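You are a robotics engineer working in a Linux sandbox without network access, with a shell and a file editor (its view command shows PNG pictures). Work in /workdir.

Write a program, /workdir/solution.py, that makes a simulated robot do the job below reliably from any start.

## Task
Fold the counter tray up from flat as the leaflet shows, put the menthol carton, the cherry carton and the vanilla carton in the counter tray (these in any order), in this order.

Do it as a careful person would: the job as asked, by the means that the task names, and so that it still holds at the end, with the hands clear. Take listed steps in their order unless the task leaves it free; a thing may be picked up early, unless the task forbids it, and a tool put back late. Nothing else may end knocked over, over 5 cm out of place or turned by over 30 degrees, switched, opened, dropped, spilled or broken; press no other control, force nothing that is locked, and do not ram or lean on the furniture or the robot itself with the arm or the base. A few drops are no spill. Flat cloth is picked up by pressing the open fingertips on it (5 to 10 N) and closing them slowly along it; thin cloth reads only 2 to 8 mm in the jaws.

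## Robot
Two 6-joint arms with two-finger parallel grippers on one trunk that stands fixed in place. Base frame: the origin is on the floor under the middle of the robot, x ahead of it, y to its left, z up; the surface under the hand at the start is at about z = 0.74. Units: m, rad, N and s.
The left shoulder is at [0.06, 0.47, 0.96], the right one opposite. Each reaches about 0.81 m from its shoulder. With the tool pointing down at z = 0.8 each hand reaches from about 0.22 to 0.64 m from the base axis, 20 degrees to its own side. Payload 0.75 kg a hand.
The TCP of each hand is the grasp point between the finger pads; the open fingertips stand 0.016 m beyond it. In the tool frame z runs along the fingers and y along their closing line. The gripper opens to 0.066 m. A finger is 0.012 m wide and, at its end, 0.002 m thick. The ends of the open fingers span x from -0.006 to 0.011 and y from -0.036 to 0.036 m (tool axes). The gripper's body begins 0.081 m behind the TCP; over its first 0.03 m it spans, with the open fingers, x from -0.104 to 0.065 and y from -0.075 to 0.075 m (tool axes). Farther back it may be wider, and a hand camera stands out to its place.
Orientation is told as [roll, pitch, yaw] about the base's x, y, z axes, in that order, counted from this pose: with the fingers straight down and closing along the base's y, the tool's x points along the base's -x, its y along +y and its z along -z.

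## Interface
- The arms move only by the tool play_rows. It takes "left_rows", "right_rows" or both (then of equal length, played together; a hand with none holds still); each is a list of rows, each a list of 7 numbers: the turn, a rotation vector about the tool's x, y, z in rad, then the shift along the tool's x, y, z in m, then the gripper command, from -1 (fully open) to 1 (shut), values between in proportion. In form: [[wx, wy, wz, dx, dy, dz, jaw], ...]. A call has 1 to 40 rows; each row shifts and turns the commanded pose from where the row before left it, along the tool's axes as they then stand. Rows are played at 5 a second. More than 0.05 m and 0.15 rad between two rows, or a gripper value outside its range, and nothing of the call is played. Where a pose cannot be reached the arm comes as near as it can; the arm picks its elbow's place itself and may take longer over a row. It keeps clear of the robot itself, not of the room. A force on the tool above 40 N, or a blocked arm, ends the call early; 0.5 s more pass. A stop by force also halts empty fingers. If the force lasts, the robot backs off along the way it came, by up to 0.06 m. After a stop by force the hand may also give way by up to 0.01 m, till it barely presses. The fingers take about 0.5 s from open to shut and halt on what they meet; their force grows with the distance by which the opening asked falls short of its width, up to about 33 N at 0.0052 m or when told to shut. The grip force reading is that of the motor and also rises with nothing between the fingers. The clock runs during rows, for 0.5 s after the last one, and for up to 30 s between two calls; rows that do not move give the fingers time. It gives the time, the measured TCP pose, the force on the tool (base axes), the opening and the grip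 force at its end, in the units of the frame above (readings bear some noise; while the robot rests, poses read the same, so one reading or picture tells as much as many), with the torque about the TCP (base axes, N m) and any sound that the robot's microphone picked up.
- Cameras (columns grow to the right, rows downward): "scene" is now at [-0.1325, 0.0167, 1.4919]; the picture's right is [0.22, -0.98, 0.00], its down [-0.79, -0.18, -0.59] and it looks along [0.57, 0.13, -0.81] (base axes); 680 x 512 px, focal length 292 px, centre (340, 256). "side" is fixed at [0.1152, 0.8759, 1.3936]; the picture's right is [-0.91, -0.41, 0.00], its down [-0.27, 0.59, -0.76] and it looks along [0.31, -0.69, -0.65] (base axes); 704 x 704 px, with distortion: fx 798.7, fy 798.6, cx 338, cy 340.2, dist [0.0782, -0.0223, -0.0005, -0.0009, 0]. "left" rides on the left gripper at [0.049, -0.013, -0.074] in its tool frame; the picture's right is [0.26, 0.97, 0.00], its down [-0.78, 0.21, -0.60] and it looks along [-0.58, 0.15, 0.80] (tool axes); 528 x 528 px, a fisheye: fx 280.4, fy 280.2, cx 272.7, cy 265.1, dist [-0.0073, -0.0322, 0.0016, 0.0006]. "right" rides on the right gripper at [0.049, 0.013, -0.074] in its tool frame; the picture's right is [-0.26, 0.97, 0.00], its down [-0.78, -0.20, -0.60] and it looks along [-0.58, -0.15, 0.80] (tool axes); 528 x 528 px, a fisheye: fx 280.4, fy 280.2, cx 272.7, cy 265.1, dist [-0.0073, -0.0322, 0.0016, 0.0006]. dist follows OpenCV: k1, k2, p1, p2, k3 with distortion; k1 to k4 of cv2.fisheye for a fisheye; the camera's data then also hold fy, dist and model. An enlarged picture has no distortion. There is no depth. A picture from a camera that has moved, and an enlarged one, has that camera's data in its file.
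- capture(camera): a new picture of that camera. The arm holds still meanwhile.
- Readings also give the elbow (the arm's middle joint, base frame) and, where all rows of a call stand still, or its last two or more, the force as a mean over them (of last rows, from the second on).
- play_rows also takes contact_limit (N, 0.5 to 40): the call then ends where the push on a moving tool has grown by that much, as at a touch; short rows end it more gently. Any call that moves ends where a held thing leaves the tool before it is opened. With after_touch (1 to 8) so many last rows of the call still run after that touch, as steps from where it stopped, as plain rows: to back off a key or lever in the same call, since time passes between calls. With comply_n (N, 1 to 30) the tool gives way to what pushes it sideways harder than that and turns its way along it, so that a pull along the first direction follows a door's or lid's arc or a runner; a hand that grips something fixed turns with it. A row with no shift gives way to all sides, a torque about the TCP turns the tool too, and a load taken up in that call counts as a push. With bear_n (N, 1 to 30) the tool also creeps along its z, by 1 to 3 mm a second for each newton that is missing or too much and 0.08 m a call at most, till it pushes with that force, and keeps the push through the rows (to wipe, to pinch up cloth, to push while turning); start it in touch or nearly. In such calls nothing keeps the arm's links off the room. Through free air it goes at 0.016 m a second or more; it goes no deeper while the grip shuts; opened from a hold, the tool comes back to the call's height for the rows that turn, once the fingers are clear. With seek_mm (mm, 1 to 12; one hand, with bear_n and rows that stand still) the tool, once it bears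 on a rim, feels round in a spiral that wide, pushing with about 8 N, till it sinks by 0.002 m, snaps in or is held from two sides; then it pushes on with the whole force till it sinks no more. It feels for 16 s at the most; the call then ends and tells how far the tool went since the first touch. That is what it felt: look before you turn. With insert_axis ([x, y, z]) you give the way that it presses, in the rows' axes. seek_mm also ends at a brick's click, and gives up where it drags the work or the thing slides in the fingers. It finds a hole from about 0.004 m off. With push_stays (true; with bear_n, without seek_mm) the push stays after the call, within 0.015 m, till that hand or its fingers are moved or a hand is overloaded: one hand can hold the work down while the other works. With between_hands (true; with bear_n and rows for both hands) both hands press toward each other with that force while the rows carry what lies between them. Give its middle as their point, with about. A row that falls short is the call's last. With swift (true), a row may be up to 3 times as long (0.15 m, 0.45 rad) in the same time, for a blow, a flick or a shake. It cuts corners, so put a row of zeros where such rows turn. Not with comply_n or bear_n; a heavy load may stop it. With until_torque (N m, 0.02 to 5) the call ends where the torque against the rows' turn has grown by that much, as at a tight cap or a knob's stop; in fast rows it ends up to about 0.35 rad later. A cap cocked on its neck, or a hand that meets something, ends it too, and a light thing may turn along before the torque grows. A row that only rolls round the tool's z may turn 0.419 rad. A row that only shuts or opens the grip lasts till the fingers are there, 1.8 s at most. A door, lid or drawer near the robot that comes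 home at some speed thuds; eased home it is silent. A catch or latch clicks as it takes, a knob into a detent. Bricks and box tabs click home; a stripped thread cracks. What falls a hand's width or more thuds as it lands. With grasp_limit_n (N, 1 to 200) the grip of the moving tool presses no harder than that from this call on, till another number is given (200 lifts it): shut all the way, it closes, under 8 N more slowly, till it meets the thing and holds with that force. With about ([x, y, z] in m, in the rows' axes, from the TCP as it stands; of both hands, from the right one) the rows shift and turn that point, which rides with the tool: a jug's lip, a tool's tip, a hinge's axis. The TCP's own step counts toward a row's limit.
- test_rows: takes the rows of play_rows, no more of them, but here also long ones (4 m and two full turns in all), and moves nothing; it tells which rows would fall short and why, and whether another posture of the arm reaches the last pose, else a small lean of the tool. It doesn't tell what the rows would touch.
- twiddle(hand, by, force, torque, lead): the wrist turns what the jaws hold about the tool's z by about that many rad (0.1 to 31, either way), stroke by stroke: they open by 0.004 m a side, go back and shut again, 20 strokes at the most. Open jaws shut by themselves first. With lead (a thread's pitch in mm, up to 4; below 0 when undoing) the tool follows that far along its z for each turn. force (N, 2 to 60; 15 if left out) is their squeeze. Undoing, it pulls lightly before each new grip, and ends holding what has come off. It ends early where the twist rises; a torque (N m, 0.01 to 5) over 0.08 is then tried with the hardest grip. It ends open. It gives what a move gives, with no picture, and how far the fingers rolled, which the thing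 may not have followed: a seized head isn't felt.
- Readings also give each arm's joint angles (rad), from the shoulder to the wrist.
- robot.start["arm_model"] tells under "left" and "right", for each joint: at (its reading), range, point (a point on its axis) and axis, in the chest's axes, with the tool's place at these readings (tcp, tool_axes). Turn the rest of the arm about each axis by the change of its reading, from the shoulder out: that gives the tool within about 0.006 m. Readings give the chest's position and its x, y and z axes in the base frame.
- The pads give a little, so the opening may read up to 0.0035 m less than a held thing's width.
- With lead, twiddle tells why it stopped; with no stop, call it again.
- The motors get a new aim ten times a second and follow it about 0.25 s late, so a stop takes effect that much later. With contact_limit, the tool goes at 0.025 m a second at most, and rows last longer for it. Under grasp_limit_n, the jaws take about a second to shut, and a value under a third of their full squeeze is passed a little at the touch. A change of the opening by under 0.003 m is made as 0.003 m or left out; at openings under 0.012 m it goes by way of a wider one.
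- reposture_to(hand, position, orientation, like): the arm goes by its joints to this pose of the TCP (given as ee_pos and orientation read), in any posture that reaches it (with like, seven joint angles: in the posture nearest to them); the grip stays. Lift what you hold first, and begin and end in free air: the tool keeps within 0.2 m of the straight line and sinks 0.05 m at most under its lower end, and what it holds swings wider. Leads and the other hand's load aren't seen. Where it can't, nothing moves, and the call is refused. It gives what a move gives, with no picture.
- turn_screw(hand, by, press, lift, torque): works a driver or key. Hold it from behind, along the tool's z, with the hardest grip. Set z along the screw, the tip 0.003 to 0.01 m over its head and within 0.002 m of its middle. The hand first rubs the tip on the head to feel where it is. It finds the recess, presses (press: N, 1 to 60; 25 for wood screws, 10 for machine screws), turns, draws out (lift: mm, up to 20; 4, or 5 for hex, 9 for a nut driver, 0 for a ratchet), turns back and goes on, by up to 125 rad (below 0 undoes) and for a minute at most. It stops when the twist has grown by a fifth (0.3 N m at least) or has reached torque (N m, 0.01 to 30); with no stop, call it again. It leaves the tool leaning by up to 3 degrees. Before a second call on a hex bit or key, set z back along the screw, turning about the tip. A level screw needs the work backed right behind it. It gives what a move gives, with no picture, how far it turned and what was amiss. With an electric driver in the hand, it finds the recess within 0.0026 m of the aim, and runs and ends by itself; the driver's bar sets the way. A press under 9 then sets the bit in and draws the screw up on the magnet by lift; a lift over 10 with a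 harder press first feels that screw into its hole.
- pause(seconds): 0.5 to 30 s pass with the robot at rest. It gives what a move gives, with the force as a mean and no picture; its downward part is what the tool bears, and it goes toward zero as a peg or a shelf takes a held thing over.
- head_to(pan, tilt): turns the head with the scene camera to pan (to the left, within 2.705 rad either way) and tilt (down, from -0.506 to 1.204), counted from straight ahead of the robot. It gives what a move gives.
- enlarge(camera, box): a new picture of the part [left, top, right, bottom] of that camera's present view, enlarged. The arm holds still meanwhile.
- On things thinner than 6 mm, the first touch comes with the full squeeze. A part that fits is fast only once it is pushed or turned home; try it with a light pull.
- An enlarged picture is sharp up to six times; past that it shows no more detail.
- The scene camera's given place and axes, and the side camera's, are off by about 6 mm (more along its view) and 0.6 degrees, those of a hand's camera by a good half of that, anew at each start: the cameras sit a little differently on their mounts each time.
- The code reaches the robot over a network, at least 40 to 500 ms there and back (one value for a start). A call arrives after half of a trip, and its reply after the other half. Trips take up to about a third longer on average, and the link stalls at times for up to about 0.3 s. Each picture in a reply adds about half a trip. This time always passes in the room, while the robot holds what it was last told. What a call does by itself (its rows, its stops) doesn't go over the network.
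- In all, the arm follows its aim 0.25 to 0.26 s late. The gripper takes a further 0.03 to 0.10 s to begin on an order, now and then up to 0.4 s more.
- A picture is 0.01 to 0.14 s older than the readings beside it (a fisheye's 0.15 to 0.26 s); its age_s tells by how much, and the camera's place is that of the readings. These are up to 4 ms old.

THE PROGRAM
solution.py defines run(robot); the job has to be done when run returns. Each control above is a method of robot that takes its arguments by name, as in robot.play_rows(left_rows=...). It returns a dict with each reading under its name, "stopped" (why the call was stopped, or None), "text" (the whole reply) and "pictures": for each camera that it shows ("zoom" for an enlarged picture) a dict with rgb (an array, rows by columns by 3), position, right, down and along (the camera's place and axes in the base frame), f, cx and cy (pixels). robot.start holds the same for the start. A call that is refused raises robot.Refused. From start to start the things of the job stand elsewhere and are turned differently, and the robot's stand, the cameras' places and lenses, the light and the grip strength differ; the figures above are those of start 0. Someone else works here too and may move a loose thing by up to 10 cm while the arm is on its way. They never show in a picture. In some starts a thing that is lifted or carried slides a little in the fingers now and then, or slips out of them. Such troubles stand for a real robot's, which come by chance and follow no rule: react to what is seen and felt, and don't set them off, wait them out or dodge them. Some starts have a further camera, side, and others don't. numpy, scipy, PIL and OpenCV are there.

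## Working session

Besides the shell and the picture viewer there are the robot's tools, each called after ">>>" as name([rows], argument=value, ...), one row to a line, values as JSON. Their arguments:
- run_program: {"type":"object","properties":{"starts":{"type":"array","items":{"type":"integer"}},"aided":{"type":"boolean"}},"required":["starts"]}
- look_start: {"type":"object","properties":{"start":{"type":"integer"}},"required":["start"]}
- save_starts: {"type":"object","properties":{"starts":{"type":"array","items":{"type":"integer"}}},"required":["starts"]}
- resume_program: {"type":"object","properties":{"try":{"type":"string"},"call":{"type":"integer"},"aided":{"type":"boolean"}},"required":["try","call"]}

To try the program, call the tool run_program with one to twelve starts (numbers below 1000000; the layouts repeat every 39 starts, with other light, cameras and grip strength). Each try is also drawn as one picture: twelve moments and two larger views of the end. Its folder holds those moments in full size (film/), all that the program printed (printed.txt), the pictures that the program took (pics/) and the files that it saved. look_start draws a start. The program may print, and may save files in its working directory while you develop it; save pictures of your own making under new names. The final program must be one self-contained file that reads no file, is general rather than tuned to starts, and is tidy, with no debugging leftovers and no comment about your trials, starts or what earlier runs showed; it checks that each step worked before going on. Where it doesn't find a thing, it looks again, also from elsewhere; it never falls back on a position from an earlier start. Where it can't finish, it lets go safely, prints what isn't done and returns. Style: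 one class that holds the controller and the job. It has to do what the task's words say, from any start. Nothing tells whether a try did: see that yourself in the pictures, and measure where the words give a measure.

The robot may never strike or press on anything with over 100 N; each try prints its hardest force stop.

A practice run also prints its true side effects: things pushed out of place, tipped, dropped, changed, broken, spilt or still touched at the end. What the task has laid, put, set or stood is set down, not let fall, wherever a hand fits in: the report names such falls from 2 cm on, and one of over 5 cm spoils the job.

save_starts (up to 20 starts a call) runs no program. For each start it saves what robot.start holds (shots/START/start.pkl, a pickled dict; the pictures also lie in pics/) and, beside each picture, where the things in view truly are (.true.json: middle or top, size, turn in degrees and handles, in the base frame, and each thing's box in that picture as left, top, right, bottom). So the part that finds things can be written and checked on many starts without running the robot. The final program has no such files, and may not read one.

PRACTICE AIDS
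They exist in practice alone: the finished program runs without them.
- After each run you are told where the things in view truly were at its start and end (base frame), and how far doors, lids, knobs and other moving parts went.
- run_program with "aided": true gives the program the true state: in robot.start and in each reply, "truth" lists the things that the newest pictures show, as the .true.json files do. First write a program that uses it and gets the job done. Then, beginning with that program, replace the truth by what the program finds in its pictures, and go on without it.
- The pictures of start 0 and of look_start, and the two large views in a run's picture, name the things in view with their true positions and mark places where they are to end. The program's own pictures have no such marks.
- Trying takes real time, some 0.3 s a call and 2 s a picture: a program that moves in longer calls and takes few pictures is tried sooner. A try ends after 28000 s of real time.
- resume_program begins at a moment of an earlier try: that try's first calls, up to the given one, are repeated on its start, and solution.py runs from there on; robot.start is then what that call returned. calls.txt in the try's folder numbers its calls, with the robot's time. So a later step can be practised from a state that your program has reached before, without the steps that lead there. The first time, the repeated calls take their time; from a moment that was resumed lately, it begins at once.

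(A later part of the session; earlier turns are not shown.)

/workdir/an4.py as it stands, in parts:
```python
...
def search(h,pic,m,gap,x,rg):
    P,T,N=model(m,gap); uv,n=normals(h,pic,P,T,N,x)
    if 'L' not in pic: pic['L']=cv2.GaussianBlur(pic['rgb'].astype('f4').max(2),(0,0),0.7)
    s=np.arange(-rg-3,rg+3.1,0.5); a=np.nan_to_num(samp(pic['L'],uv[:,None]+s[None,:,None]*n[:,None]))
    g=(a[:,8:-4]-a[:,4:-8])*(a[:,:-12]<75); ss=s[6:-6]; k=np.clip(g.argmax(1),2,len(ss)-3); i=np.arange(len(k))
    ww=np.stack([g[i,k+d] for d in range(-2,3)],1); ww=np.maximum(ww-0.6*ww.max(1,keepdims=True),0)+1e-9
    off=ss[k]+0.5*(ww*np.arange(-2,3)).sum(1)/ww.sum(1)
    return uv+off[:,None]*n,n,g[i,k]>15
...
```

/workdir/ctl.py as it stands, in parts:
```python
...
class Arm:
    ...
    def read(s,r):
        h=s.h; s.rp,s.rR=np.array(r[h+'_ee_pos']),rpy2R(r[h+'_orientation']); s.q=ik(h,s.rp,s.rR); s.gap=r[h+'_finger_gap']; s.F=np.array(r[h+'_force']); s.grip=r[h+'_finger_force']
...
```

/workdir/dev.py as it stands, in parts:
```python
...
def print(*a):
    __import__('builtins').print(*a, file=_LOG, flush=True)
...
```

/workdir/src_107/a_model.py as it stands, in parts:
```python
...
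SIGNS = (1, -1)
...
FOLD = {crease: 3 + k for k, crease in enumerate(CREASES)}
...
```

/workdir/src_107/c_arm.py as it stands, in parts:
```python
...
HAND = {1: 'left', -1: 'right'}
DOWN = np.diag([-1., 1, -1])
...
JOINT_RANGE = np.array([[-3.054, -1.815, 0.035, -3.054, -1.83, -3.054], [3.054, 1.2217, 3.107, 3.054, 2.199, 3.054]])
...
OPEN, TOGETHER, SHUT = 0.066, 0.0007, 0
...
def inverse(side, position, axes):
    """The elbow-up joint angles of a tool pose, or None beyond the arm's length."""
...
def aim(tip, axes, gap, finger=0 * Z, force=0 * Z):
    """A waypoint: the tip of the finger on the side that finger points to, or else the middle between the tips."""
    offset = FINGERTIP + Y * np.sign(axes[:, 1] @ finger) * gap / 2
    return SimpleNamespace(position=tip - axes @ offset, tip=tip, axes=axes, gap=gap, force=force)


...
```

View /workdir/runs/108_start131/film.png

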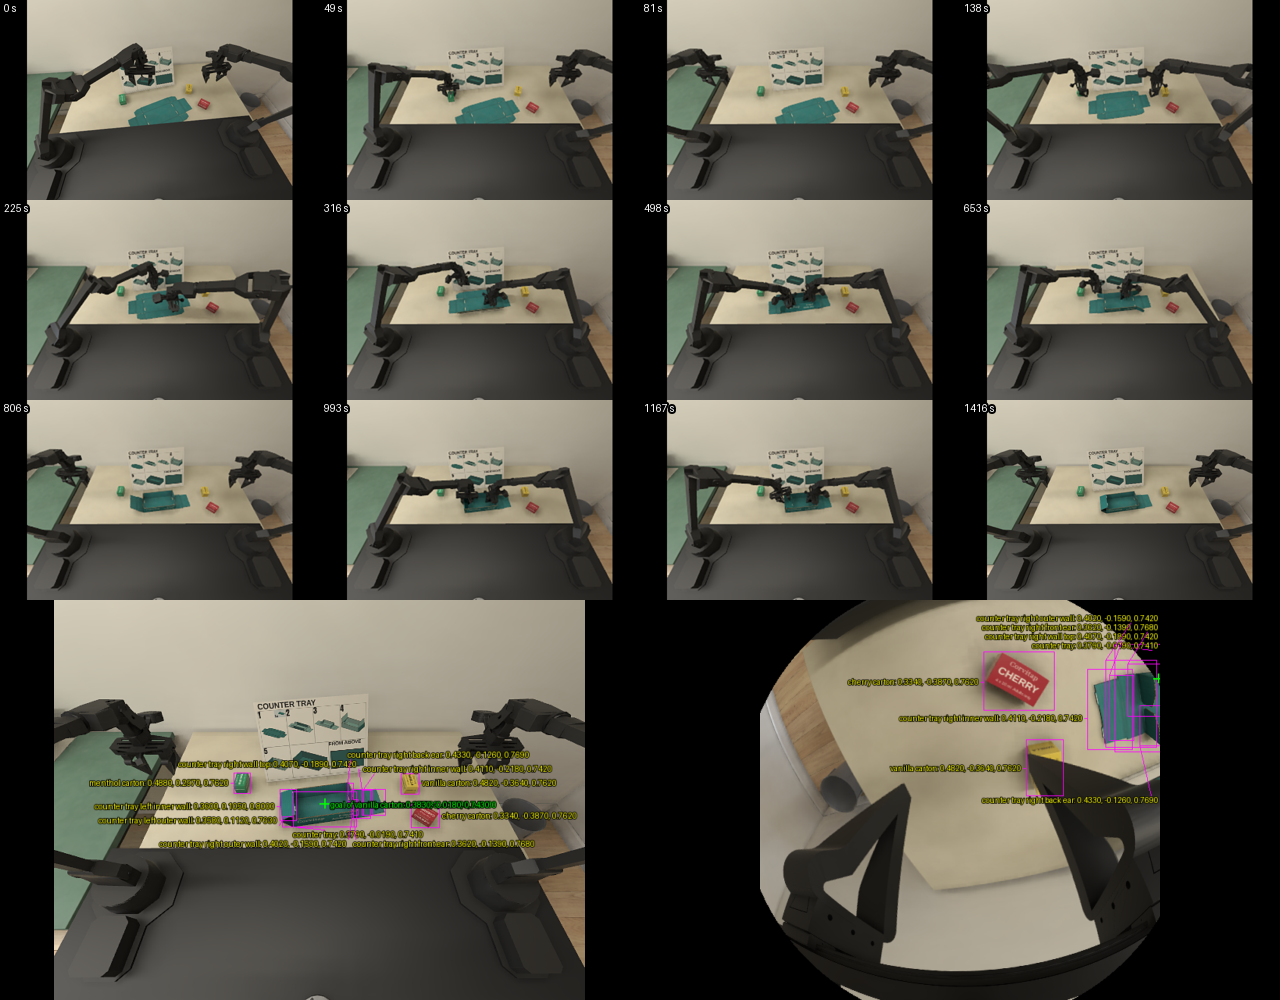

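```bash
cd /workdir; cat mk2.py | head -60; cat runs/108_start131/printed.txt; tail -n +440 runs/108_start131/calls.txt | awk '{printf "%s:%s:%s ", $1, int($2), substr($4,1,3)}'; ls runs/108_start131/pics | tail -60 | tr '\n' ' '
```

```text
import sys,base64,glob,argparse
ap=argparse.ArgumentParser(); ap.add_argument('-r',nargs=2); ap.add_argument('-u',default=''); ap.add_argument('-m',type=int,default=99); ap.add_argument('-s',default=''); ap.add_argument('-p',default=''); ap.add_argument('-f',action='store_true'); ap.add_argument('-x'); a=ap.parse_args()
src=''.join(open(f).read() for f in sorted(glob.glob('src/*.py')))
if not a.f:
    st='None'
    if a.r: st=f'pickle.loads(__import__("base64").b64decode({base64.b64encode(open(glob.glob(f"runs/{a.r[0]}*")[0]+f"/state_{a.r[1]}.pkl","rb").read())!r}))'
    src+=open('dev.py').read()+f"\nUNTIL={a.u.split(',')!r}\nMAXSTEPS={a.m}\nSPLIT={ {k.split(':')[0]:int(k.split(':')[1]) for k in a.s.split(',') if k}!r}\nPICS={a.p.split(',')!r}\n"+(open(a.x).read() if a.x else '')+f"STATE={st}\n"
compile(src,'solution.py','exec'); open('solution.py','w').write(src)
set_wall: the right hand cannot reach that far
set_wall: the right hand cannot reach that far
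set_wall: the right hand cannot reach that far
Not done: folding the tray, putting in the menthol carton, putting in the cherry carton, putting in the vanilla carton
440:818:pla 441:818:enl 442:821:pla 443:822:pla 444:823:pla 445:824:pla 446:824:enl 447:828:pla 448:829:pla 449:835:pla 450:837:pla 451:840:pla 452:843:pla 453:844:pla 454:846:pla 455:848:pla 456:854:pla 457:855:rep 458:856:rep 459:856:enl 460:856:enl 461:864:pla 462:864:enl 463:866:pla 464:868:pla 465:869:pla 466:869:pla 467:870:enl 468:875:pla 469:876:pla 470:879:pla 471:882:pla 472:885:pla 473:888:pla 474:889:pla 475:891:pla 476:894:pla 477:899:pla 478:900:rep 479:901:rep 480:901:enl 481:901:enl 482:907:pla 483:907:enl 484:909:pla 485:911:pla 486:914:pla 487:916:pla 488:920:pla 489:921:rep 490:922:rep 491:922:enl 492:922:enl 493:930:pla 494:930:enl 495:932:pla 496:933:pla 497:934:pla 498:935:pla 499:935:enl 500:940:pla 501:942:pla 502:945:pla 503:947:pla 504:951:pla 505:953:pla 506:954:pla 507:957:pla 508:959:pla 509:964:pla 510:965:rep 511:966:rep 512:966:enl 513:966:enl 514:974:pla 515:974:enl 516:976:pla 517:977:pla 518:978:pla 519:979:pla 520:979:enl 521:984:pla 522:986:pla 523:989:pla 524:992:pla 525:995:pla 526:998:pla 527:999:pla 528:1001:pla 529:1004:pla 530:1009:pla 531:1010:rep 532:1011:rep 533:1011:enl 534:1011:enl 535:1018:pla 536:1019:enl 537:1021:pla 538:1022:pla 539:1023:pla 540:1024:pla 541:1024:enl 542:1029:pla 543:1031:pla 544:1034:pla 545:1036:pla 546:1039:pla 547:1042:pla 548:1043:pla 549:1046:pla 550:1048:pla 551:1053:pla 552:1054:rep 553:1055:rep 554:1055:enl 555:1055:enl 556:1062:pla 557:1063:enl 558:1065:pla 559:1066:pla 560:1067:pla 561:1068:pla 562:1068:enl 563:1073:pla 564:1075:pla 565:1078:pla 566:1081:pla 567:1084:pla 568:1087:pla 569:1088:pla 570:1090:pla 571:1092:pla 572:1098:pla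 573:1099:rep 574:1099:rep 575:1100:enl 576:1100:enl 577:1106:pla 578:1106:enl 579:1108:pla 580:1110:pla 581:1113:pla 582:1115:pla 583:1119:pla 584:1120:rep 585:1121:rep 586:1121:enl 587:1121:enl 588:1128:pla 589:1128:enl 590:1129:pla 591:1132:pla 592:1135:pla 593:1137:pla 594:1141:pla 595:1142:rep 596:1143:rep 597:1143:enl 598:1144:enl 599:1151:pla 600:1151:enl 601:1153:pla 602:1154:pla 603:1155:pla 604:1156:pla 605:1157:pla 606:1157:enl 607:1162:pla 608:1164:pla 609:1167:pla 610:1170:pla 611:1173:pla 612:1176:pla 613:1177:pla 614:1179:pla 615:1181:pla 616:1187:pla 617:1187:rep 618:1188:rep 619:1188:enl 620:1189:enl 621:1196:pla 622:1196:enl 623:1198:pla 624:1200:pla 625:1201:pla 626:1201:pla 627:1202:enl 628:1207:pla 629:1208:pla 630:1211:pla 631:1214:pla 632:1217:pla 633:1220:pla 634:1221:pla 635:1223:pla 636:1225:pla 637:1231:pla 638:1231:rep 639:1232:rep 640:1232:enl 641:1233:enl 642:1240:pla 643:1240:enl 644:1242:pla 645:1243:pla 646:1245:pla 647:1245:pla 648:1246:enl 649:1250:pla 650:1252:pla 651:1255:pla 652:1258:pla 653:1262:pla 654:1264:pla 655:1265:pla 656:1268:pla 657:1270:pla 658:1275:pla 659:1276:rep 660:1277:rep 661:1277:enl 662:1277:enl 663:1284:pla 664:1285:enl 665:1287:pla 666:1288:pla 667:1289:pla 668:1290:pla 669:1290:enl 670:1295:pla 671:1297:pla 672:1300:pla 673:1302:pla 674:1303:pla 675:1304:rep 676:1305:rep 677:1308:pla 678:1311:pla 679:1312:pla 680:1314:pla 681:1316:pla 682:1321:pla 683:1322:rep 684:1323:rep 685:1323:enl 686:1323:enl 687:1330:pla 688:1331:enl 689:1333:pla 690:1334:pla 691:1335:pla 692:1336:pla 693:1336:enl 694:1341:pla 695:1343:pla 696:1346:pla 697:1349:pla 698:1351:pla 699:1352:rep 700:1353:rep 701:1356:pla 702:1358:pla 703:1359:pla 704:1362:pla 705:1364:pla 706:1369:pla 707:1370:rep 708:1371:rep 709:1371:enl 710:1371:enl 711:1379:pla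 712:1379:enl 713:1381:pla 714:1382:pla 715:1383:pla 716:1384:pla 717:1384:enl 718:1389:pla 719:1391:pla 720:1394:pla 721:1397:pla 722:1400:pla 723:1403:pla 724:1404:pla 725:1406:pla 726:1408:pla 727:1414:pla 728:1415:rep 729:1415:rep 730:1416:enl 731:1416:enl 636_zoom.json 636_zoom.png 644_zoom.json 644_zoom.png 645_zoom.json 645_zoom.png 647_zoom.json 647_zoom.png 655_zoom.json 655_zoom.png 656_zoom.json 656_zoom.png 658_zoom.json 658_zoom.png 664_zoom.json 664_zoom.png 678_zoom.json 678_zoom.png 679_zoom.json 679_zoom.png 681_zoom.json 681_zoom.png 686_zoom.json 686_zoom.png 700_zoom.json 700_zoom.png 701_zoom.json 701_zoom.png 703_zoom.json 703_zoom.png 708_zoom.json 708_zoom.png 721_zoom.json 721_zoom.png 722_zoom.json 722_zoom.png 724_zoom.json 724_zoom.png 729_zoom.json 729_zoom.png 746_zoom.json 746_zoom.png 747_zoom.json 747_zoom.png 749_zoom.json 749_zoom.png 754_zoom.json 754_zoom.png 771_zoom.json 771_zoom.png 772_zoom.json 772_zoom.png 774_zoom.json 774_zoom.png 779_zoom.json 779_zoom.png 792_zoom.json 792_zoom.png 793_zoom.json 793_zoom.png 
```

```bash
cd /workdir; python3 mk2.py; cat dev.py | head -90
```

```text
import pickle, time, traceback, sys as _sys
np.set_printoptions(precision=1, suppress=True, linewidth=220)
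_LOG = open('log.txt', 'w')
def print(*a):
    __import__('builtins').print(*a, file=_LOG, flush=True)
def _caller():
    f = _sys._getframe(2); names = []
    while f and f.f_code.co_name != 'run':
        if f.f_code.co_name not in ('play', 'wrapped'): names.append(f.f_code.co_name)
        f = f.f_back
    return '<'.join(names[:2])
def loose_of(T, done):
    L = set()
    if 'folded' in done: return L
    if T.get(('crack',)): L.add(('wall', -1))
    if T.get(('raise_near_wall',)): L.add(('wall', 1))
    for s in SIGNS:
        if T.get(('crease_wall', s)): L |= {('ear', u, s) for u in SIGNS}
        if T.get(('raise_end', s)): L |= {(n, s) for n in ('outer', 'top', 'inner')}
    return L
class Done(BaseException): pass
class Dev(TrayJob):
    n = 0; truth = None; t = 0
    def note(self, reply):
        if reply is not self.robot.start: self.n += 1
        self.t = reply.get('t', self.t)
        if reply.get('truth'): self.truth = {**(self.truth or {}), **{t['name']: t for t in reply['truth']}}
        for l in reply['text'].split('\n'):
            if not l.startswith(('t:', 'left_', 'right_', 'chest', 'head pan', 'left joints allow', 'right joints allow', 'taken', 'stops so far')) and 'times; it has' not in l and reply is not self.robot.start: print('   >>', l[:160])
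        if 'left_force' in reply: self.F = {s: np.array(reply[HAND[s] + '_force']) for s in SIGNS}
        return super().note(reply)
    def tru(self):
        T = self.truth
        if not T or 'counter tray' not in T: return ''
        t = T['counter tray']; o = f"({t['centre'][0]*1e3:.0f},{t['centre'][1]*1e3:.0f},{t['yaw']%180:.0f},t{t['tilt']})"
        for n in sorted(T):
            if 'now' in T[n] and abs(T[n]['now']) > 1.5: o += ' ' + ''.join(w[0] for w in n.split()[2:]) + f"={T[n]['now']:.0f}"
        return o
    def play(self, paths, free=False, **kw):
        who = _caller()
        if SPLIT and not free and who.split('<')[0] in SPLIT and max(map(len, paths.values())) > SPLIT[who.split('<')[0]]:
            m = SPLIT[who.split('<')[0]]
            for k in range(0, max(map(len, paths.values())), m): self.logged(who, {s: (p[k:k + m] or p[-1:]) for s, p in paths.items()}, free, **kw)
            return
        self.logged(who, paths, free, **kw)
    def logged(self, who, paths, free, **kw):
        try: TrayJob.play(self, paths, free, **kw)
        finally:
            o = f'  {self.n} {who}'
            for s in paths:
                a = self.arms[s]; h = self.here(s); tip = (local(self.tray, a.aim.tip) if self.tray is not None else a.aim.tip) * 1e3
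                o += f" {HAND[s][0]}@{tip.round().astype(int).tolist()} e{(h.position - a.aim.position) * 1e3} F{self.F[s].round().astype(int).tolist()} g{a.gap * 1e3:.0f}".replace(', ', ',')
            if not who.startswith('travel') or max(np.linalg.norm(self.here(s).position - self.arms[s].aim.position) for s in paths) > 0.003: print(o, '' if free else self.tru())
            if who.split('<')[0] in PICS and not free and 'side' in self.robot.start['pictures']: self.note(self.robot.capture(camera='side'))
    def look_at_tray(self, folds_too=False):
        before = self.tray.copy(); ok = super().look_at_tray(folds_too); s = self.tray
        v, cam = self.seen_last
        pickle.dump(dict(jpg=cv2.imencode('.png', v['rgb'])[1], meta={k: x for k, x in v.items() if not (isinstance(x, np.ndarray) and x.ndim > 1)}, cam=cam, before=before, after=s.copy(), truth=self.truth, folds_too=folds_too, done=set(self.done), loose=set(self.loose)), open(f'look_{self.n}.pkl', 'wb'))
        names = 'bw fw rbe rfe lbe lfe row rwt riw low lwt liw'.split()
        print(' LOOK' if folds_too else '  look', self.n, ok, f"({s[0]*1e3:.1f},{s[1]*1e3:.1f},{s[2]:.1f})", ' '.join(f'{n}={a:.1f}' for n, a in zip(names, s[3:]) if abs(a) > 2.5 and folds_too), '| true', self.tru() if folds_too else self.tru().split(' ')[0])
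        return ok
    def head_view(self, *a):
        self.seen_last = super().head_view(*a); return self.seen_last
    def sight(self, side, view, camera):
        k = len(self.sightings); super().sight(side, view, camera)
        print('  sight', side, (self.sightings[-1].camera[0] - camera[0]) * 1e3 if len(self.sightings) > k else 'none')
    def calibrate(self, stage, count):
        super().calibrate(stage, count)
        print('  cal', [np.degrees(a.offsets) for a in self.arms.values()], self.scene_change * 1e3)
    def next_step(self):
        step = super().next_step()
        cs = ' '.join(f"{n[0]}({p[0]*1e3:.0f},{p[1]*1e3:.0f},{p[2]%180:.0f})" for n, p in self.cartons.items())
        if cs != getattr(self, 'cs', '') and (not step or step[0].__name__ in ('calibrate', 'put_aside', 'put_in', 'move_tray', 'seek_carton')): print('  cartons', cs, 'unseen', self.unseen, 'stand', None if self.table.stand is None else self.table.stand[:, :2].ravel() * 100, 'bench', self.bench if self.bench is None else self.bench * [1e3, 1e3, 1])
        self.cs = cs
        print('STEP', self.n, f't={self.t:.0f} real={time.time() - T0:.0f}', step and (step[0].__name__, *step[1:]))
        self.steps = getattr(self, 'steps', 0) + 1
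        if step and (step[0].__name__ in UNTIL or self.steps > MAXSTEPS): raise Done
        return step
    def survey(self):
        d = {k: v for k, v in vars(self).items() if k not in ('robot', 'last_view', 'steps', 'seen_last')}
        d['scene'] = {**d['scene'], 'rgb': np.zeros(d['scene']['rgb'].shape[:2] + (0,))}; d['table'] = None; d['tries'] = {(k[0].__name__, *k[1:]): n for k, n in self.tries.items()}
        pickle.dump(d, open(f'state_{self.n}.pkl', 'wb')); print('MARK', self.n)
        super().survey()
    def wake(self):
        if STATE is None: return super().wake()
        vars(self).update(STATE); self.loose = STATE.get('loose', loose_of(STATE['tries'], STATE['done'])); self.tries = Counter({(getattr(self, k[0]), *k[1:]): n for k, n in STATE['tries'].items()})
def run(robot):
    global T0; T0 = time.time()
    try: Dev(robot).run()
    except Done: pass
```

>>> run_program(starts=[131], aided=true)

```text
start 131: the program ran to its end; ended at 1062 s after 557 calls; force stops 0; side effects: none; picture: runs/109_start131/film.png
truly, at the start (base frame, m): counter tray middle [0.291, -0.067, 0.741], turned -70.0 degrees; menthol carton middle [0.436, 0.209, 0.762], turned 9.0 degrees; counter tray inside top [0.295, -0.065, 0.743], turned -70.0 degrees; cherry carton middle [0.334, -0.387, 0.762], turned 48.0 degrees; vanilla carton middle [0.488, -0.312, 0.762], turned 163.0 degrees; counter tray right inner wall middle [0.359, -0.257, 0.741], turned to 0.0 degrees (shut 90.0, open 0.0); counter tray left back ear middle [0.326, 0.094, 0.741], turned to 0.0 degrees (shut 90.0, open 0.0); counter tray back wall middle [0.374, -0.037, 0.741], turned to 0.0 degrees (shut 90.0, open 0.0); counter tray right wall top middle [0.349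, -0.229, 0.741], turned to 0.0 degrees (shut 90.0, open 0.0); counter tray left outer wall middle [0.244, 0.068, 0.741], turned to 0.0 degrees (shut 90.0, open 0.0); counter tray left wall top middle [0.234, 0.096, 0.741], turned to 0.0 degrees (shut 90.0, open 0.0); counter tray right outer wall middle [0.339, -0.201, 0.741], turned to 0.0 degrees (shut 90.0, open 0.0); counter tray right front ear middle [0.256, -0.227, 0.741], turned to 0.0 degrees (shut 90.0, open 0.0); counter tray left inner wall middle [0.224, 0.124, 0.741], turned to 0.0 degrees (shut 90.0, open 0.0); counter tray right back ear middle [0.42, -0.169, 0.741], turned to 0.0 degrees (shut 90.0, open 0.0); counter tray left front ear middle [0.163, 0.036, 0.741], turned to 0.0 degrees (shut 90.0, open 0.0)
truly, at the end (base frame, m): counter tray middle [0.385, -0.007, 0.741], turned -83.0 degrees; menthol carton middle [0.377, 0.056, 0.765], turned -173.0 degrees; counter tray inside top [0.389, -0.006, 0.743], turned -83.0 degrees; cherry carton middle [0.394, -0.071, 0.765], turned 7.0 degrees; vanilla carton middle [0.387, -0.008, 0.765], turned 7.0 degrees; counter tray right wall top middle [0.398, -0.119, 0.795], turned to 90.1 degrees (shut 90.0, open 0.0); counter tray left wall top middle [0.372, 0.105, 0.794], turned to 92.4 degrees (shut 90.0, open 0.0); counter tray right front ear middle [0.364, -0.123, 0.767], turned to 89.5 degrees (shut 90.0, open 0.0); counter tray right outer wall middle [0.399, -0.122, 0.768], turned to 89.5 degrees (shut 90.0, open 0.0); counter tray right inner wall middle [0.398, -0.115, 0.768], turned to 89.2 degrees (shut 90.0, open 0.0); counter tray left outer wall middle [0.372, 0.108, 0.768], turned to 89.5 degrees (shut 90.0, open 0.0); counter tray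 left back ear middle [0.407, 0.109, 0.767], turned to 89.5 degrees (shut 90.0, open 0.0); counter tray right back ear middle [0.433, -0.115, 0.767], turned to 89.5 degrees (shut 90.0, open 0.0); counter tray left inner wall middle [0.373, 0.101, 0.768], turned to 86.8 degrees (shut 90.0, open 0.0); counter tray left front ear middle [0.338, 0.101, 0.767], turned to 89.5 degrees (shut 90.0, open 0.0)
truly, parts that move: counter tray right inner wall turns from 90 (shut) to 0 (open) degrees: 0 at the start, 0 to 107.2 on the way, 89.2 at the end; counter tray left back ear turns from 90 (shut) to 0 (open) degrees: 0 at the start, -40.4 to 168.7 on the way, 89.5 at the end; counter tray back wall turns from 90 (shut) to 0 (open) degrees: 0 at the start, 0 to 150.2 on the way, 89.3 at the end; counter tray right wall top turns from 90 (shut) to 0 (open) degrees: 0 at the start, 0 to 99.5 on the way, 90.1 at the end; counter tray left outer wall turns from 90 (shut) to 0 (open) degrees: 0 at the start, -1.2 to 90.5 on the way, 89.5 at the end; counter tray left wall top turns from 90 (shut) to 0 (open) degrees: 0 at the start, -0.7 to 99.3 on the way, 92.4 at the end; counter tray right outer wall turns from 90 (shut) to 0 (open) degrees: 0 at the start, -0.1 to 90.5 on the way, 89.5 at the end; counter tray right front ear turns from 90 (shut) to 0 (open) degrees: 0 at the start, -53.4 to 162.9 on the way, 89.5 at the end
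```

```bash
cd /workdir; grep -E "^STEP|^ LOOK" runs/109_start131/log.txt | cut -c1-210 | sed -n 8,70p; sed -n 330,462p runs/108_start131/calls.txt | awk '{printf "%s:%s:%s ", $1, int($2), substr($4,1,3)}'; ls runs/108_start131/pics | grep png | tr '\n' ' ' | sed 's/_zoom.png//g'; cat mont.py
```

```text
STEP 62 t=89 real=38 ('move_tray',)
 LOOK 77 True (381.5,-3.6,100.2)  | true (376,-6,99,t0)
STEP 77 t=116 real=51 ('move_tray',)
 LOOK 89 True (385.8,-2.6,99.0)  | true (380,-5,98,t0)
STEP 89 t=139 real=59 ('calibrate', 'squared', 9)
 LOOK 125 True (386.0,-3.2,99.0)  | true (380,-5,98,t0)
STEP 125 t=193 real=89 ('crack',)
 LOOK 143 True (388.1,-2.4,99.2) fw=7.7 | true (381,-4,98,t0) bw=8
STEP 143 t=224 real=103 ('raise_near_wall',)
 LOOK 163 True (395.7,-7.8,97.8) bw=65.1 fw=22.7 | true (389,-9,97,t0) bw=22 fw=66
STEP 163 t=266 real=122 ('scoop_wall', -1)
 LOOK 179 True (394.9,-8.0,97.8) bw=65.1 fw=49.4 | true (389,-10,97,t0) bw=48 fw=66
STEP 179 t=301 real=137 ('crease_wall', -1)
 LOOK 202 True (394.0,-8.6,98.0) bw=65.2 fw=84.5 rfe=-10.6 lfe=-10.6 | true (388,-10,97,t0) bw=84 fw=66 lbe=-10 rbe=-10
STEP 202 t=354 real=161 ('crease_wall', -1)
 LOOK 220 True (393.7,-8.4,98.1) bw=65.2 fw=86.1 rfe=-12.0 lfe=-11.7 | true (388,-10,97,t0) bw=85 fw=66 lbe=-11 rbe=-11
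STEP 220 t=390 real=177 ('crease_wall', -1)
 LOOK 238 True (392.7,-7.3,98.4) bw=65.1 fw=88.0 rfe=-19.6 lfe=-19.0 | true (387,-9,98,t0) bw=87 fw=66 lbe=-19 rbe=-19
STEP 238 t=427 real=195 ('crease_wall', 1)
 LOOK 260 True (391.5,-9.7,98.2) bw=85.2 fw=88.5 rbe=-19.5 rfe=-19.4 lbe=-19.2 lfe=-18.6 | true (385,-11,98,t0) bw=87 fw=86 lbe=-19 lfe=-20 rbe=-19 rfe=-20
STEP 260 t=478 real=221 ('crease_wall', 1)
 LOOK 278 True (390.8,-10.2,98.1) bw=87.3 fw=88.4 rbe=-23.4 rfe=-19.4 lbe=-22.8 lfe=-18.6 | true (384,-12,97,t0) bw=87 fw=88 lbe=-19 lfe=-24 rbe=-19 rfe=-24
STEP 278 t=516 real=238 ('crease_wall', 1)
 LOOK 297 True (389.9,-9.0,98.1) bw=88.4 fw=88.4 rbe=-24.9 rfe=-19.3 lbe=-24.1 lfe=-18.7 | true (383,-11,97,t0) bw=87 fw=90 lbe=-19 lfe=-25 rbe=-19 rfe=-25
STEP 297 t=554 real=255 ('fold_ear', 1, 1)
 LOOK 318 True (390.0,-11.1,96.4) bw=83.6 fw=88.2 rbe=82.4 rfe=-19.3 lbe=-24.5 lfe=-18.6 | true (383,-13,96,t0) bw=87 fw=85 lbe=-19 lfe=82 rbe=-19 rfe=-25
STEP 318 t=596 real=274 ('fold_ear', 1, -1)
 LOOK 340 True (388.3,-11.9,98.5) bw=83.5 fw=77.8 rbe=82.1 rfe=87.0 lbe=-24.7 lfe=-18.3 | true (382,-13,98,t0) bw=77 fw=85 lbe=87 lfe=82 rbe=-19 rfe=-25
STEP 340 t=638 real=291 ('fold_ear', -1, 1)
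 LOOK 362 True (387.4,-6.2,100.7) bw=80.5 fw=77.6 rbe=82.0 rfe=86.9 lbe=84.0 lfe=-18.7 | true (381,-8,100,t0) bw=77 fw=81 lbe=87 lfe=82 rbe=-19 rfe=84
STEP 362 t=681 real=310 ('fold_ear', -1, -1)
 LOOK 385 True (384.5,-4.7,98.4) bw=80.5 fw=77.1 rbe=82.2 rfe=86.7 lbe=83.6 lfe=84.2 | true (378,-6,98,t0) bw=76 fw=81 lbe=86 lfe=82 rbe=85 rfe=84
STEP 385 t=724 real=327 ('raise_end', 1)
 LOOK 404 True (383.6,-8.7,97.3) bw=88.1 fw=77.3 rbe=84.4 rfe=86.8 lbe=83.8 lfe=84.4 row=34.6 rwt=2.6 riw=3.3 | true (377,-10,97,t0) bw=76 fw=89 lbe=87 lfe=84 low=37 rbe=85 rfe=84
STEP 404 t=761 real=346 ('set_wall', -1)
 LOOK 415 True (387.9,-9.4,96.7) bw=88.1 fw=88.7 rbe=84.2 rfe=86.4 lbe=83.7 lfe=84.4 row=34.4 rwt=2.6 riw=2.9 | true (381,-11,96,t0) bw=88 fw=89 lbe=87 lfe=84 low=37 rbe=85 rfe=84
STEP 415 t=784 real=355 ('roll_end', 1)
 LOOK 436 True (387.3,-10.4,96.8) bw=86.8 fw=88.9 rbe=84.9 rfe=86.7 lbe=83.9 lfe=84.6 row=89.4 rwt=91.1 riw=78.3 | true (381,-12,96,t0) bw=88 fw=88 lbe=90 lfe=90 liw=99 low=90 lwt=80 rbe=85 rfe=84
STEP 436 t=829 real=377 ('seat_end', 1)
 LOOK 449 True (386.3,-8.2,96.8) bw=87.0 fw=89.1 rbe=85.1 rfe=86.7 lbe=83.9 lfe=84.5 row=89.3 rwt=90.9 riw=78.3 | true (380,-10,96,t0) bw=88 fw=88 lbe=90 lfe=90 liw=87 low=90 lwt=92 rbe=85 rfe=84
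STEP 449 t=854 real=387 ('raise_end', -1)
 LOOK 468 True (390.8,-4.5,97.2) bw=87.5 fw=89.3 rbe=84.5 rfe=86.7 lbe=84.1 lfe=84.6 row=89.2 rwt=91.0 riw=78.3 low=35.1 liw=3.3 | true (384,-6,97,t0) bw=88 fw=89 lbe=90 lfe=90 liw=87 low=90 lwt=92 rbe=85 rfe=8
STEP 468 t=890 real=407 ('roll_end', -1)
 LOOK 490 True (391.8,-5.7,97.4) bw=88.0 fw=90.5 rbe=83.4 rfe=86.7 lbe=84.3 lfe=84.6 row=88.7 rwt=91.1 riw=78.3 low=90.3 lwt=91.2 liw=78.4 | true (385,-7,97,t0) bw=89 fw=89 lbe=90 lfe=90 liw=87 low=90 lwt=92 rb
STEP 490 t=939 real=432 ('seat_end', -1)
 LOOK 502 True (391.7,-5.4,97.4) bw=88.1 fw=90.6 rbe=83.1 rfe=86.7 lbe=84.1 lfe=84.6 row=89.4 rwt=91.2 riw=78.4 low=89.5 lwt=93.1 liw=78.9 | true (385,-7,97,t0) bw=89 fw=89 lbe=90 lfe=90 liw=87 low=90 lwt=92 rb
STEP 502 t=962 real=444 ('put_in', 'menthol')
 LOOK 521 True (391.1,-5.5,97.3) bw=90.0 fw=90.0 rbe=90.0 rfe=90.0 lbe=90.0 lfe=90.0 row=90.0 rwt=90.0 riw=90.0 low=90.0 lwt=90.0 liw=90.0 | true (385,-7,97,t0) bw=89 fw=89 lbe=90 lfe=90 liw=87 low=90 lwt=92 rb
STEP 521 t=1002 real=461 ('put_in', 'cherry')
 LOOK 539 True (391.3,-5.6,97.4) bw=90.0 fw=90.0 rbe=90.0 rfe=90.0 lbe=90.0 lfe=90.0 row=90.0 rwt=90.0 riw=90.0 low=90.0 lwt=90.0 liw=90.0 | true (385,-7,97,t0) bw=89 fw=89 lbe=90 lfe=90 liw=87 low=90 lwt=92 rb
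STEP 539 t=1032 real=474 ('put_in', 'vanilla')
 LOOK 557 True (391.5,-5.6,97.4) bw=90.0 fw=90.0 rbe=90.0 rfe=90.0 lbe=90.0 lfe=90.0 row=90.0 rwt=90.0 riw=90.0 low=90.0 lwt=90.0 liw=90.0 | true (385,-7,97,t0) bw=89 fw=89 lbe=90 lfe=90 liw=87 low=90 lwt=92 rb
STEP 557 t=1061 real=487 None
330:618:pla 331:619:pla 332:621:pla 333:623:pla 334:629:pla 335:630:rep 336:631:rep 337:631:enl 338:631:enl 339:638:pla 340:638:enl 341:640:pla 342:641:pla 343:642:pla 344:643:pla 345:643:enl 346:645:pla 347:645:enl 348:651:pla 349:652:pla 350:655:pla 351:657:pla 352:660:pla 353:662:pla 354:663:pla 355:665:pla 356:671:pla 357:671:rep 358:672:rep 359:672:enl 360:673:enl 361:680:pla 362:680:enl 363:682:pla 364:683:pla 365:685:pla 366:685:pla 367:686:pla 368:686:enl 369:688:pla 370:688:enl 371:694:pla 372:695:pla 373:698:pla 374:701:pla 375:703:pla 376:704:pla 377:705:pla 378:708:pla 379:714:pla 380:715:rep 381:716:rep 382:716:enl 383:716:enl 384:724:pla 385:724:enl 386:726:pla 387:727:pla 388:728:pla 389:729:pla 390:729:enl 391:731:pla 392:731:enl 393:736:pla 394:738:pla 395:741:pla 396:743:pla 397:746:pla 398:747:pla 399:748:pla 400:751:pla 401:757:pla 402:757:rep 403:758:rep 404:759:enl 405:759:enl 406:764:pla 407:764:enl 408:765:pla 409:768:pla 410:768:enl 411:770:pla 412:773:pla 413:775:pla 414:776:pla 415:778:pla 416:783:pla 417:784:pla 418:787:pla 419:789:pla 420:793:pla 421:794:rep 422:794:rep 423:795:enl 424:795:enl 425:799:pla 426:799:rep 427:800:rep 428:800:enl 429:801:enl 430:804:pla 431:805:rep 432:806:rep 433:806:enl 434:806:enl 435:809:pla 436:810:rep 437:811:rep 438:811:enl 439:811:enl 440:818:pla 441:818:enl 442:821:pla 443:822:pla 444:823:pla 445:824:pla 446:824:enl 447:828:pla 448:829:pla 449:835:pla 450:837:pla 451:840:pla 452:843:pla 453:844:pla 454:846:pla 455:848:pla 456:854:pla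 457:855:rep 458:856:rep 459:856:enl 460:856:enl 461:864:pla 462:864:enl 000_left.png 000_right.png 000_scene.png 000_side.png 004_scene.png 009 010 013_left.png 014_right.png 016_left.png 017_right.png 020_left.png 021_right.png 024_left.png 025_right.png 030 034 035 039_left.png 054 055 059_right.png 074 075 078 092 093 094 097 109 110 113_left.png 114_right.png 116_left.png 117_right.png 120_left.png 121_right.png 123_left.png 124_right.png 127_left.png 128_right.png 130_left.png 131_right.png 134_left.png 135_right.png 137_left.png 138_right.png 141_left.png 142_right.png 146 151 152 154 161 172 173 176 195 196 199 205 215 216 218 223 239 240 243 248 259 260 262 267 278 279 281 286 297 298 300 307 322 323 325 330 341 342 344 350 361 362 364 369 371 384 385 387 392 394 407 408 410 416 419 431 432 434 440 442 454 455 457 461 474 475 479 480 484 485 490 491 493 498 512 513 515 520 534 535 537 545 546 548 553 567 568 570 575 589 590 592 597 611 612 614 619 632 633 636 644 645 647 655 656 658 664 678 679 681 686 700 701 703 708 721 722 724 729 746 747 749 754 771 772 774 779 792 793 import sys,cv2,numpy as np,glob
# usage: mont.py dir pattern cols scale [indices]
d,pat,cols,sc=sys.argv[1],sys.argv[2],int(sys.argv[3]),float(sys.argv[4])
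import re
fs=sorted([f for f in glob.glob(d+'/pics/*.png') if re.search(pat,f.split('/')[-1])],key=lambda f:int(f.split('/')[-1].split('_')[0]))
if len(sys.argv)>5: fs=[fs[int(i)] for i in sys.argv[5].split(',')]
ims=[]
for f in fs:
    im=cv2.imread(f); im=(255*(im/255.)**0.8).astype('u1'); im=cv2.resize(im,None,fx=sc,fy=sc,interpolation=cv2.INTER_AREA)
    cv2.putText(im,f.split('/')[-1][:-4],(3,14),0,0.5,(0,0,255),1); ims.append(im)
H=max(i.shape[0] for i in ims); W=max(i.shape[1] for i in ims)
ims=[cv2.copyMakeBorder(i,0,H-i.shape[0],0,W-i.shape[1],0) for i in ims]
while len(ims)%cols: ims.append(np.zeros_like(ims[0]))
cv2.imwrite('/workdir/v/a.png',np.vstack([np.hstack(ims[i:i+cols]) for i in range(0,len(ims),cols)]))
print(len(fs))
```

```bash
cd /workdir; python3 - <<'E'
import glob,re
B={}
for f in sorted(glob.glob('runs/0[89]*_start*/log.txt')+glob.glob('runs/1*_start*/log.txt')):
    s=int(re.search(r'start(\d+)',f)[1])%39
    m=re.findall(r'bench \[([^\]]*)\]',open(f).read())
    if m: B.setdefault(s,set()).add(tuple(round(float(x)) for x in m[0].split()))
print({k:sorted(v) for k,v in sorted(B.items()) if v!={(395,0,90)}})
E
cat > rs.py <<'E'
# offline reach sweep of the folding steps
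import glob,itertools,numpy as np,sys
from types import SimpleNamespace
from multiprocessing import Pool
exec(''.join(open(f).read() for f in sorted(glob.glob('src/*.py'))))
class Fake(TrayJob):
    def __init__(s,tray):
        s.arms={side:SimpleNamespace(offsets=np.zeros(6),gap=0.008,grips=None,q=np.zeros(6),aim=aim(np.array([0.36,0.46*side,0.96]),DOWN,OPEN)) for side in SIGNS}
        s.tray=tray; s.loose=set(); s.done=set(); s.tries=Counter(); s.wall_bias={1:0,-1:0}; s.heard=''; s.table=None; s.cartons={}; s.worst=9; s.bench=np.array([0.395,0,90])
    def play(s,paths,free=False,**k):
        for side,path in paths.items():
            for p in path:
                g=inverse(side,p.position,p.axes)
                if g is None or (np.abs(g-np.clip(g,*JOINT_RANGE))>0.01).any(): raise RuntimeError(HAND[side]+' play')
            s.arms[side].aim=path[-1]
    def here(s,side,gap=None,finger=0*Z): return s.arms[side].aim
    def follow_tray(s,within=0): pass
    def anchor(s,side): pass
    def press(s,points,force): s.play({k:[p] for k,p in points.items()})
def st(pose,**k):
    t=np.r_[pose,np.zeros(len(FOLD))]
    for key,v in k.get('f',{}).items(): t[FOLD[key]]=v
    return t
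W=lambda n,f:{('wall',1):n,('wall',-1):f}
E=lambda a:{('ear',su,sv):a for su in SIGNS for sv in SIGNS}
O=lambda su,o,t=0,i=0:{('outer',su):o,('top',su):t,('inner',su):i}
cases=[('crack',(),{}),('raise_near_wall',(),W(0,8)),('scoop_wall',(-1,),W(65,22)),('scoop_wall',(1,),W(25,50)),('crease_wall',(-1,),W(65,49)),('crease_wall',(1,),W(65,88))]
cases+=[('fold_ear',(su,sv),{**W(88,88),**E(-20)}) for su in SIGNS for sv in SIGNS]
cases+=[('raise_end',(1,),W(78,77)),('raise_end',(-1,),{**W(88,88),**O(1,90,90,90)})]
cases+=[('set_wall',(sv,),{**W(a,a),**O(1,35)}) for sv in SIGNS for a in (74,86)]
cases+=[('set_wall',(sv,),{**W(a,a),**O(1,90,90,90),**O(-1,35)}) for sv in SIGNS for a in (80,)]
cases+=[('roll_end',(su,),{**W(88,88),**O(su,*o)}) for su in SIGNS for o in ((35,3,3),(52,32,74))]
cases+=[('seat_end',(su,),W(88,88)) for su in SIGNS]
poses=list(itertools.product((0.365,0.385,0.395,0.407),(-0.03,0,0.03),(76,83,90,97,104)))
def one(c):
    name,args,f=c; bad=[]
    for p in poses:
        try: getattr(Fake(st(np.array(p),f=f)),name)(*args)
        except RuntimeError as e: bad.append((round(p[0]*1e3),round(p[1]*1e3),p[2]))
    return f"{name}{args} {[round(v) for v in list(f.values())[:5]]} {len(bad)} {' '.join(','.join(map(str,b)) for b in bad[:14])}"
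if __name__=='__main__':
    for r in Pool(4).map(one,[c for c in cases if len(sys.argv)<2 or c[0] in sys.argv[1:]]): print(r)
E
time python3 rs.py
```

```text
{0: [(390, 0, 90)], 1: [(390, 0, 90)], 5: [(390, 0, 90)], 11: [(390, 0, 90), (395, 0, 90)], 13: [(390, 0, 90)], 14: [(390, 0, 98)], 17: [(405, 0, 90)], 19: [(390, 0, 90)], 25: [(390, 0, 90)], 26: [(390, 40, 78), (390, 60, 78)], 31: [(390, 0, 90)], 32: [(390, 0, 90), (395, 0, 90)]}
crack() [] 0 
raise_near_wall() [0, 8] 16 365,-30,76 365,30,104 385,-30,76 385,30,104 395,-30,76 395,0,76 395,0,104 395,30,104 407,-30,76 407,-30,83 407,-30,104 407,0,76 407,0,104 407,30,76
scoop_wall(-1,) [65, 22] 0 
scoop_wall(1,) [25, 50] 0 
crease_wall(-1,) [65, 49] 2 395,0,76 407,0,76
crease_wall(1,) [65, 88] 0 
fold_ear(1, 1) [88, 88, -20, -20, -20] 0 
fold_ear(1, -1) [88, 88, -20, -20, -20] 5 385,30,104 395,30,104 407,-30,76 407,30,97 407,30,104
fold_ear(-1, 1) [88, 88, -20, -20, -20] 0 
fold_ear(-1, -1) [88, 88, -20, -20, -20] 5 385,-30,76 395,-30,76 407,-30,76 407,-30,83 407,30,104
raise_end(1,) [78, 77] 0 
raise_end(-1,) [88, 88, 90, 90, 90] 0 
set_wall(1,) [74, 74, 35, 0, 0] 0 
set_wall(1,) [86, 86, 35, 0, 0] 0 
set_wall(-1,) [74, 74, 35, 0, 0] 24 365,0,104 365,30,97 365,30,104 385,-30,104 385,0,97 385,0,104 385,30,90 385,30,97 385,30,104 395,-30,104 395,0,97 395,0,104 395,30,90 395,30,97
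set_wall(-1,) [86, 86, 35, 0, 0] 6 385,30,104 395,30,97 395,30,104 407,0,104 407,30,97 407,30,104
set_wall(1,) [80, 80, 90, 90, 90] 0 
set_wall(-1,) [80, 80, 90, 90, 90] 14 365,-30,76 385,-30,76 385,-30,83 385,0,76 395,-30,76 395,-30,83 395,-30,90 395,0,76 407,-30,76 407,-30,83 407,-30,90 407,0,76 407,0,83 407,30,76
roll_end(1,) [88, 88, 35, 3, 3] 0 
roll_end(1,) [88, 88, 52, 32, 74] 0 
roll_end(-1,) [88, 88, 35, 3, 3] 0 
roll_end(-1,) [88, 88, 52, 32, 74] 0 
seat_end(1,) [88, 88] 0 
seat_end(-1,) [88, 88] 0 
real	0m7.384s
user	0m13.894s
sys	0m0.104s
```

```bash
cd /workdir; python3 mont.py runs/108_start131 '^(490|491|513|535|568|793)_zoom' 3 0.62
```

```text
6
```

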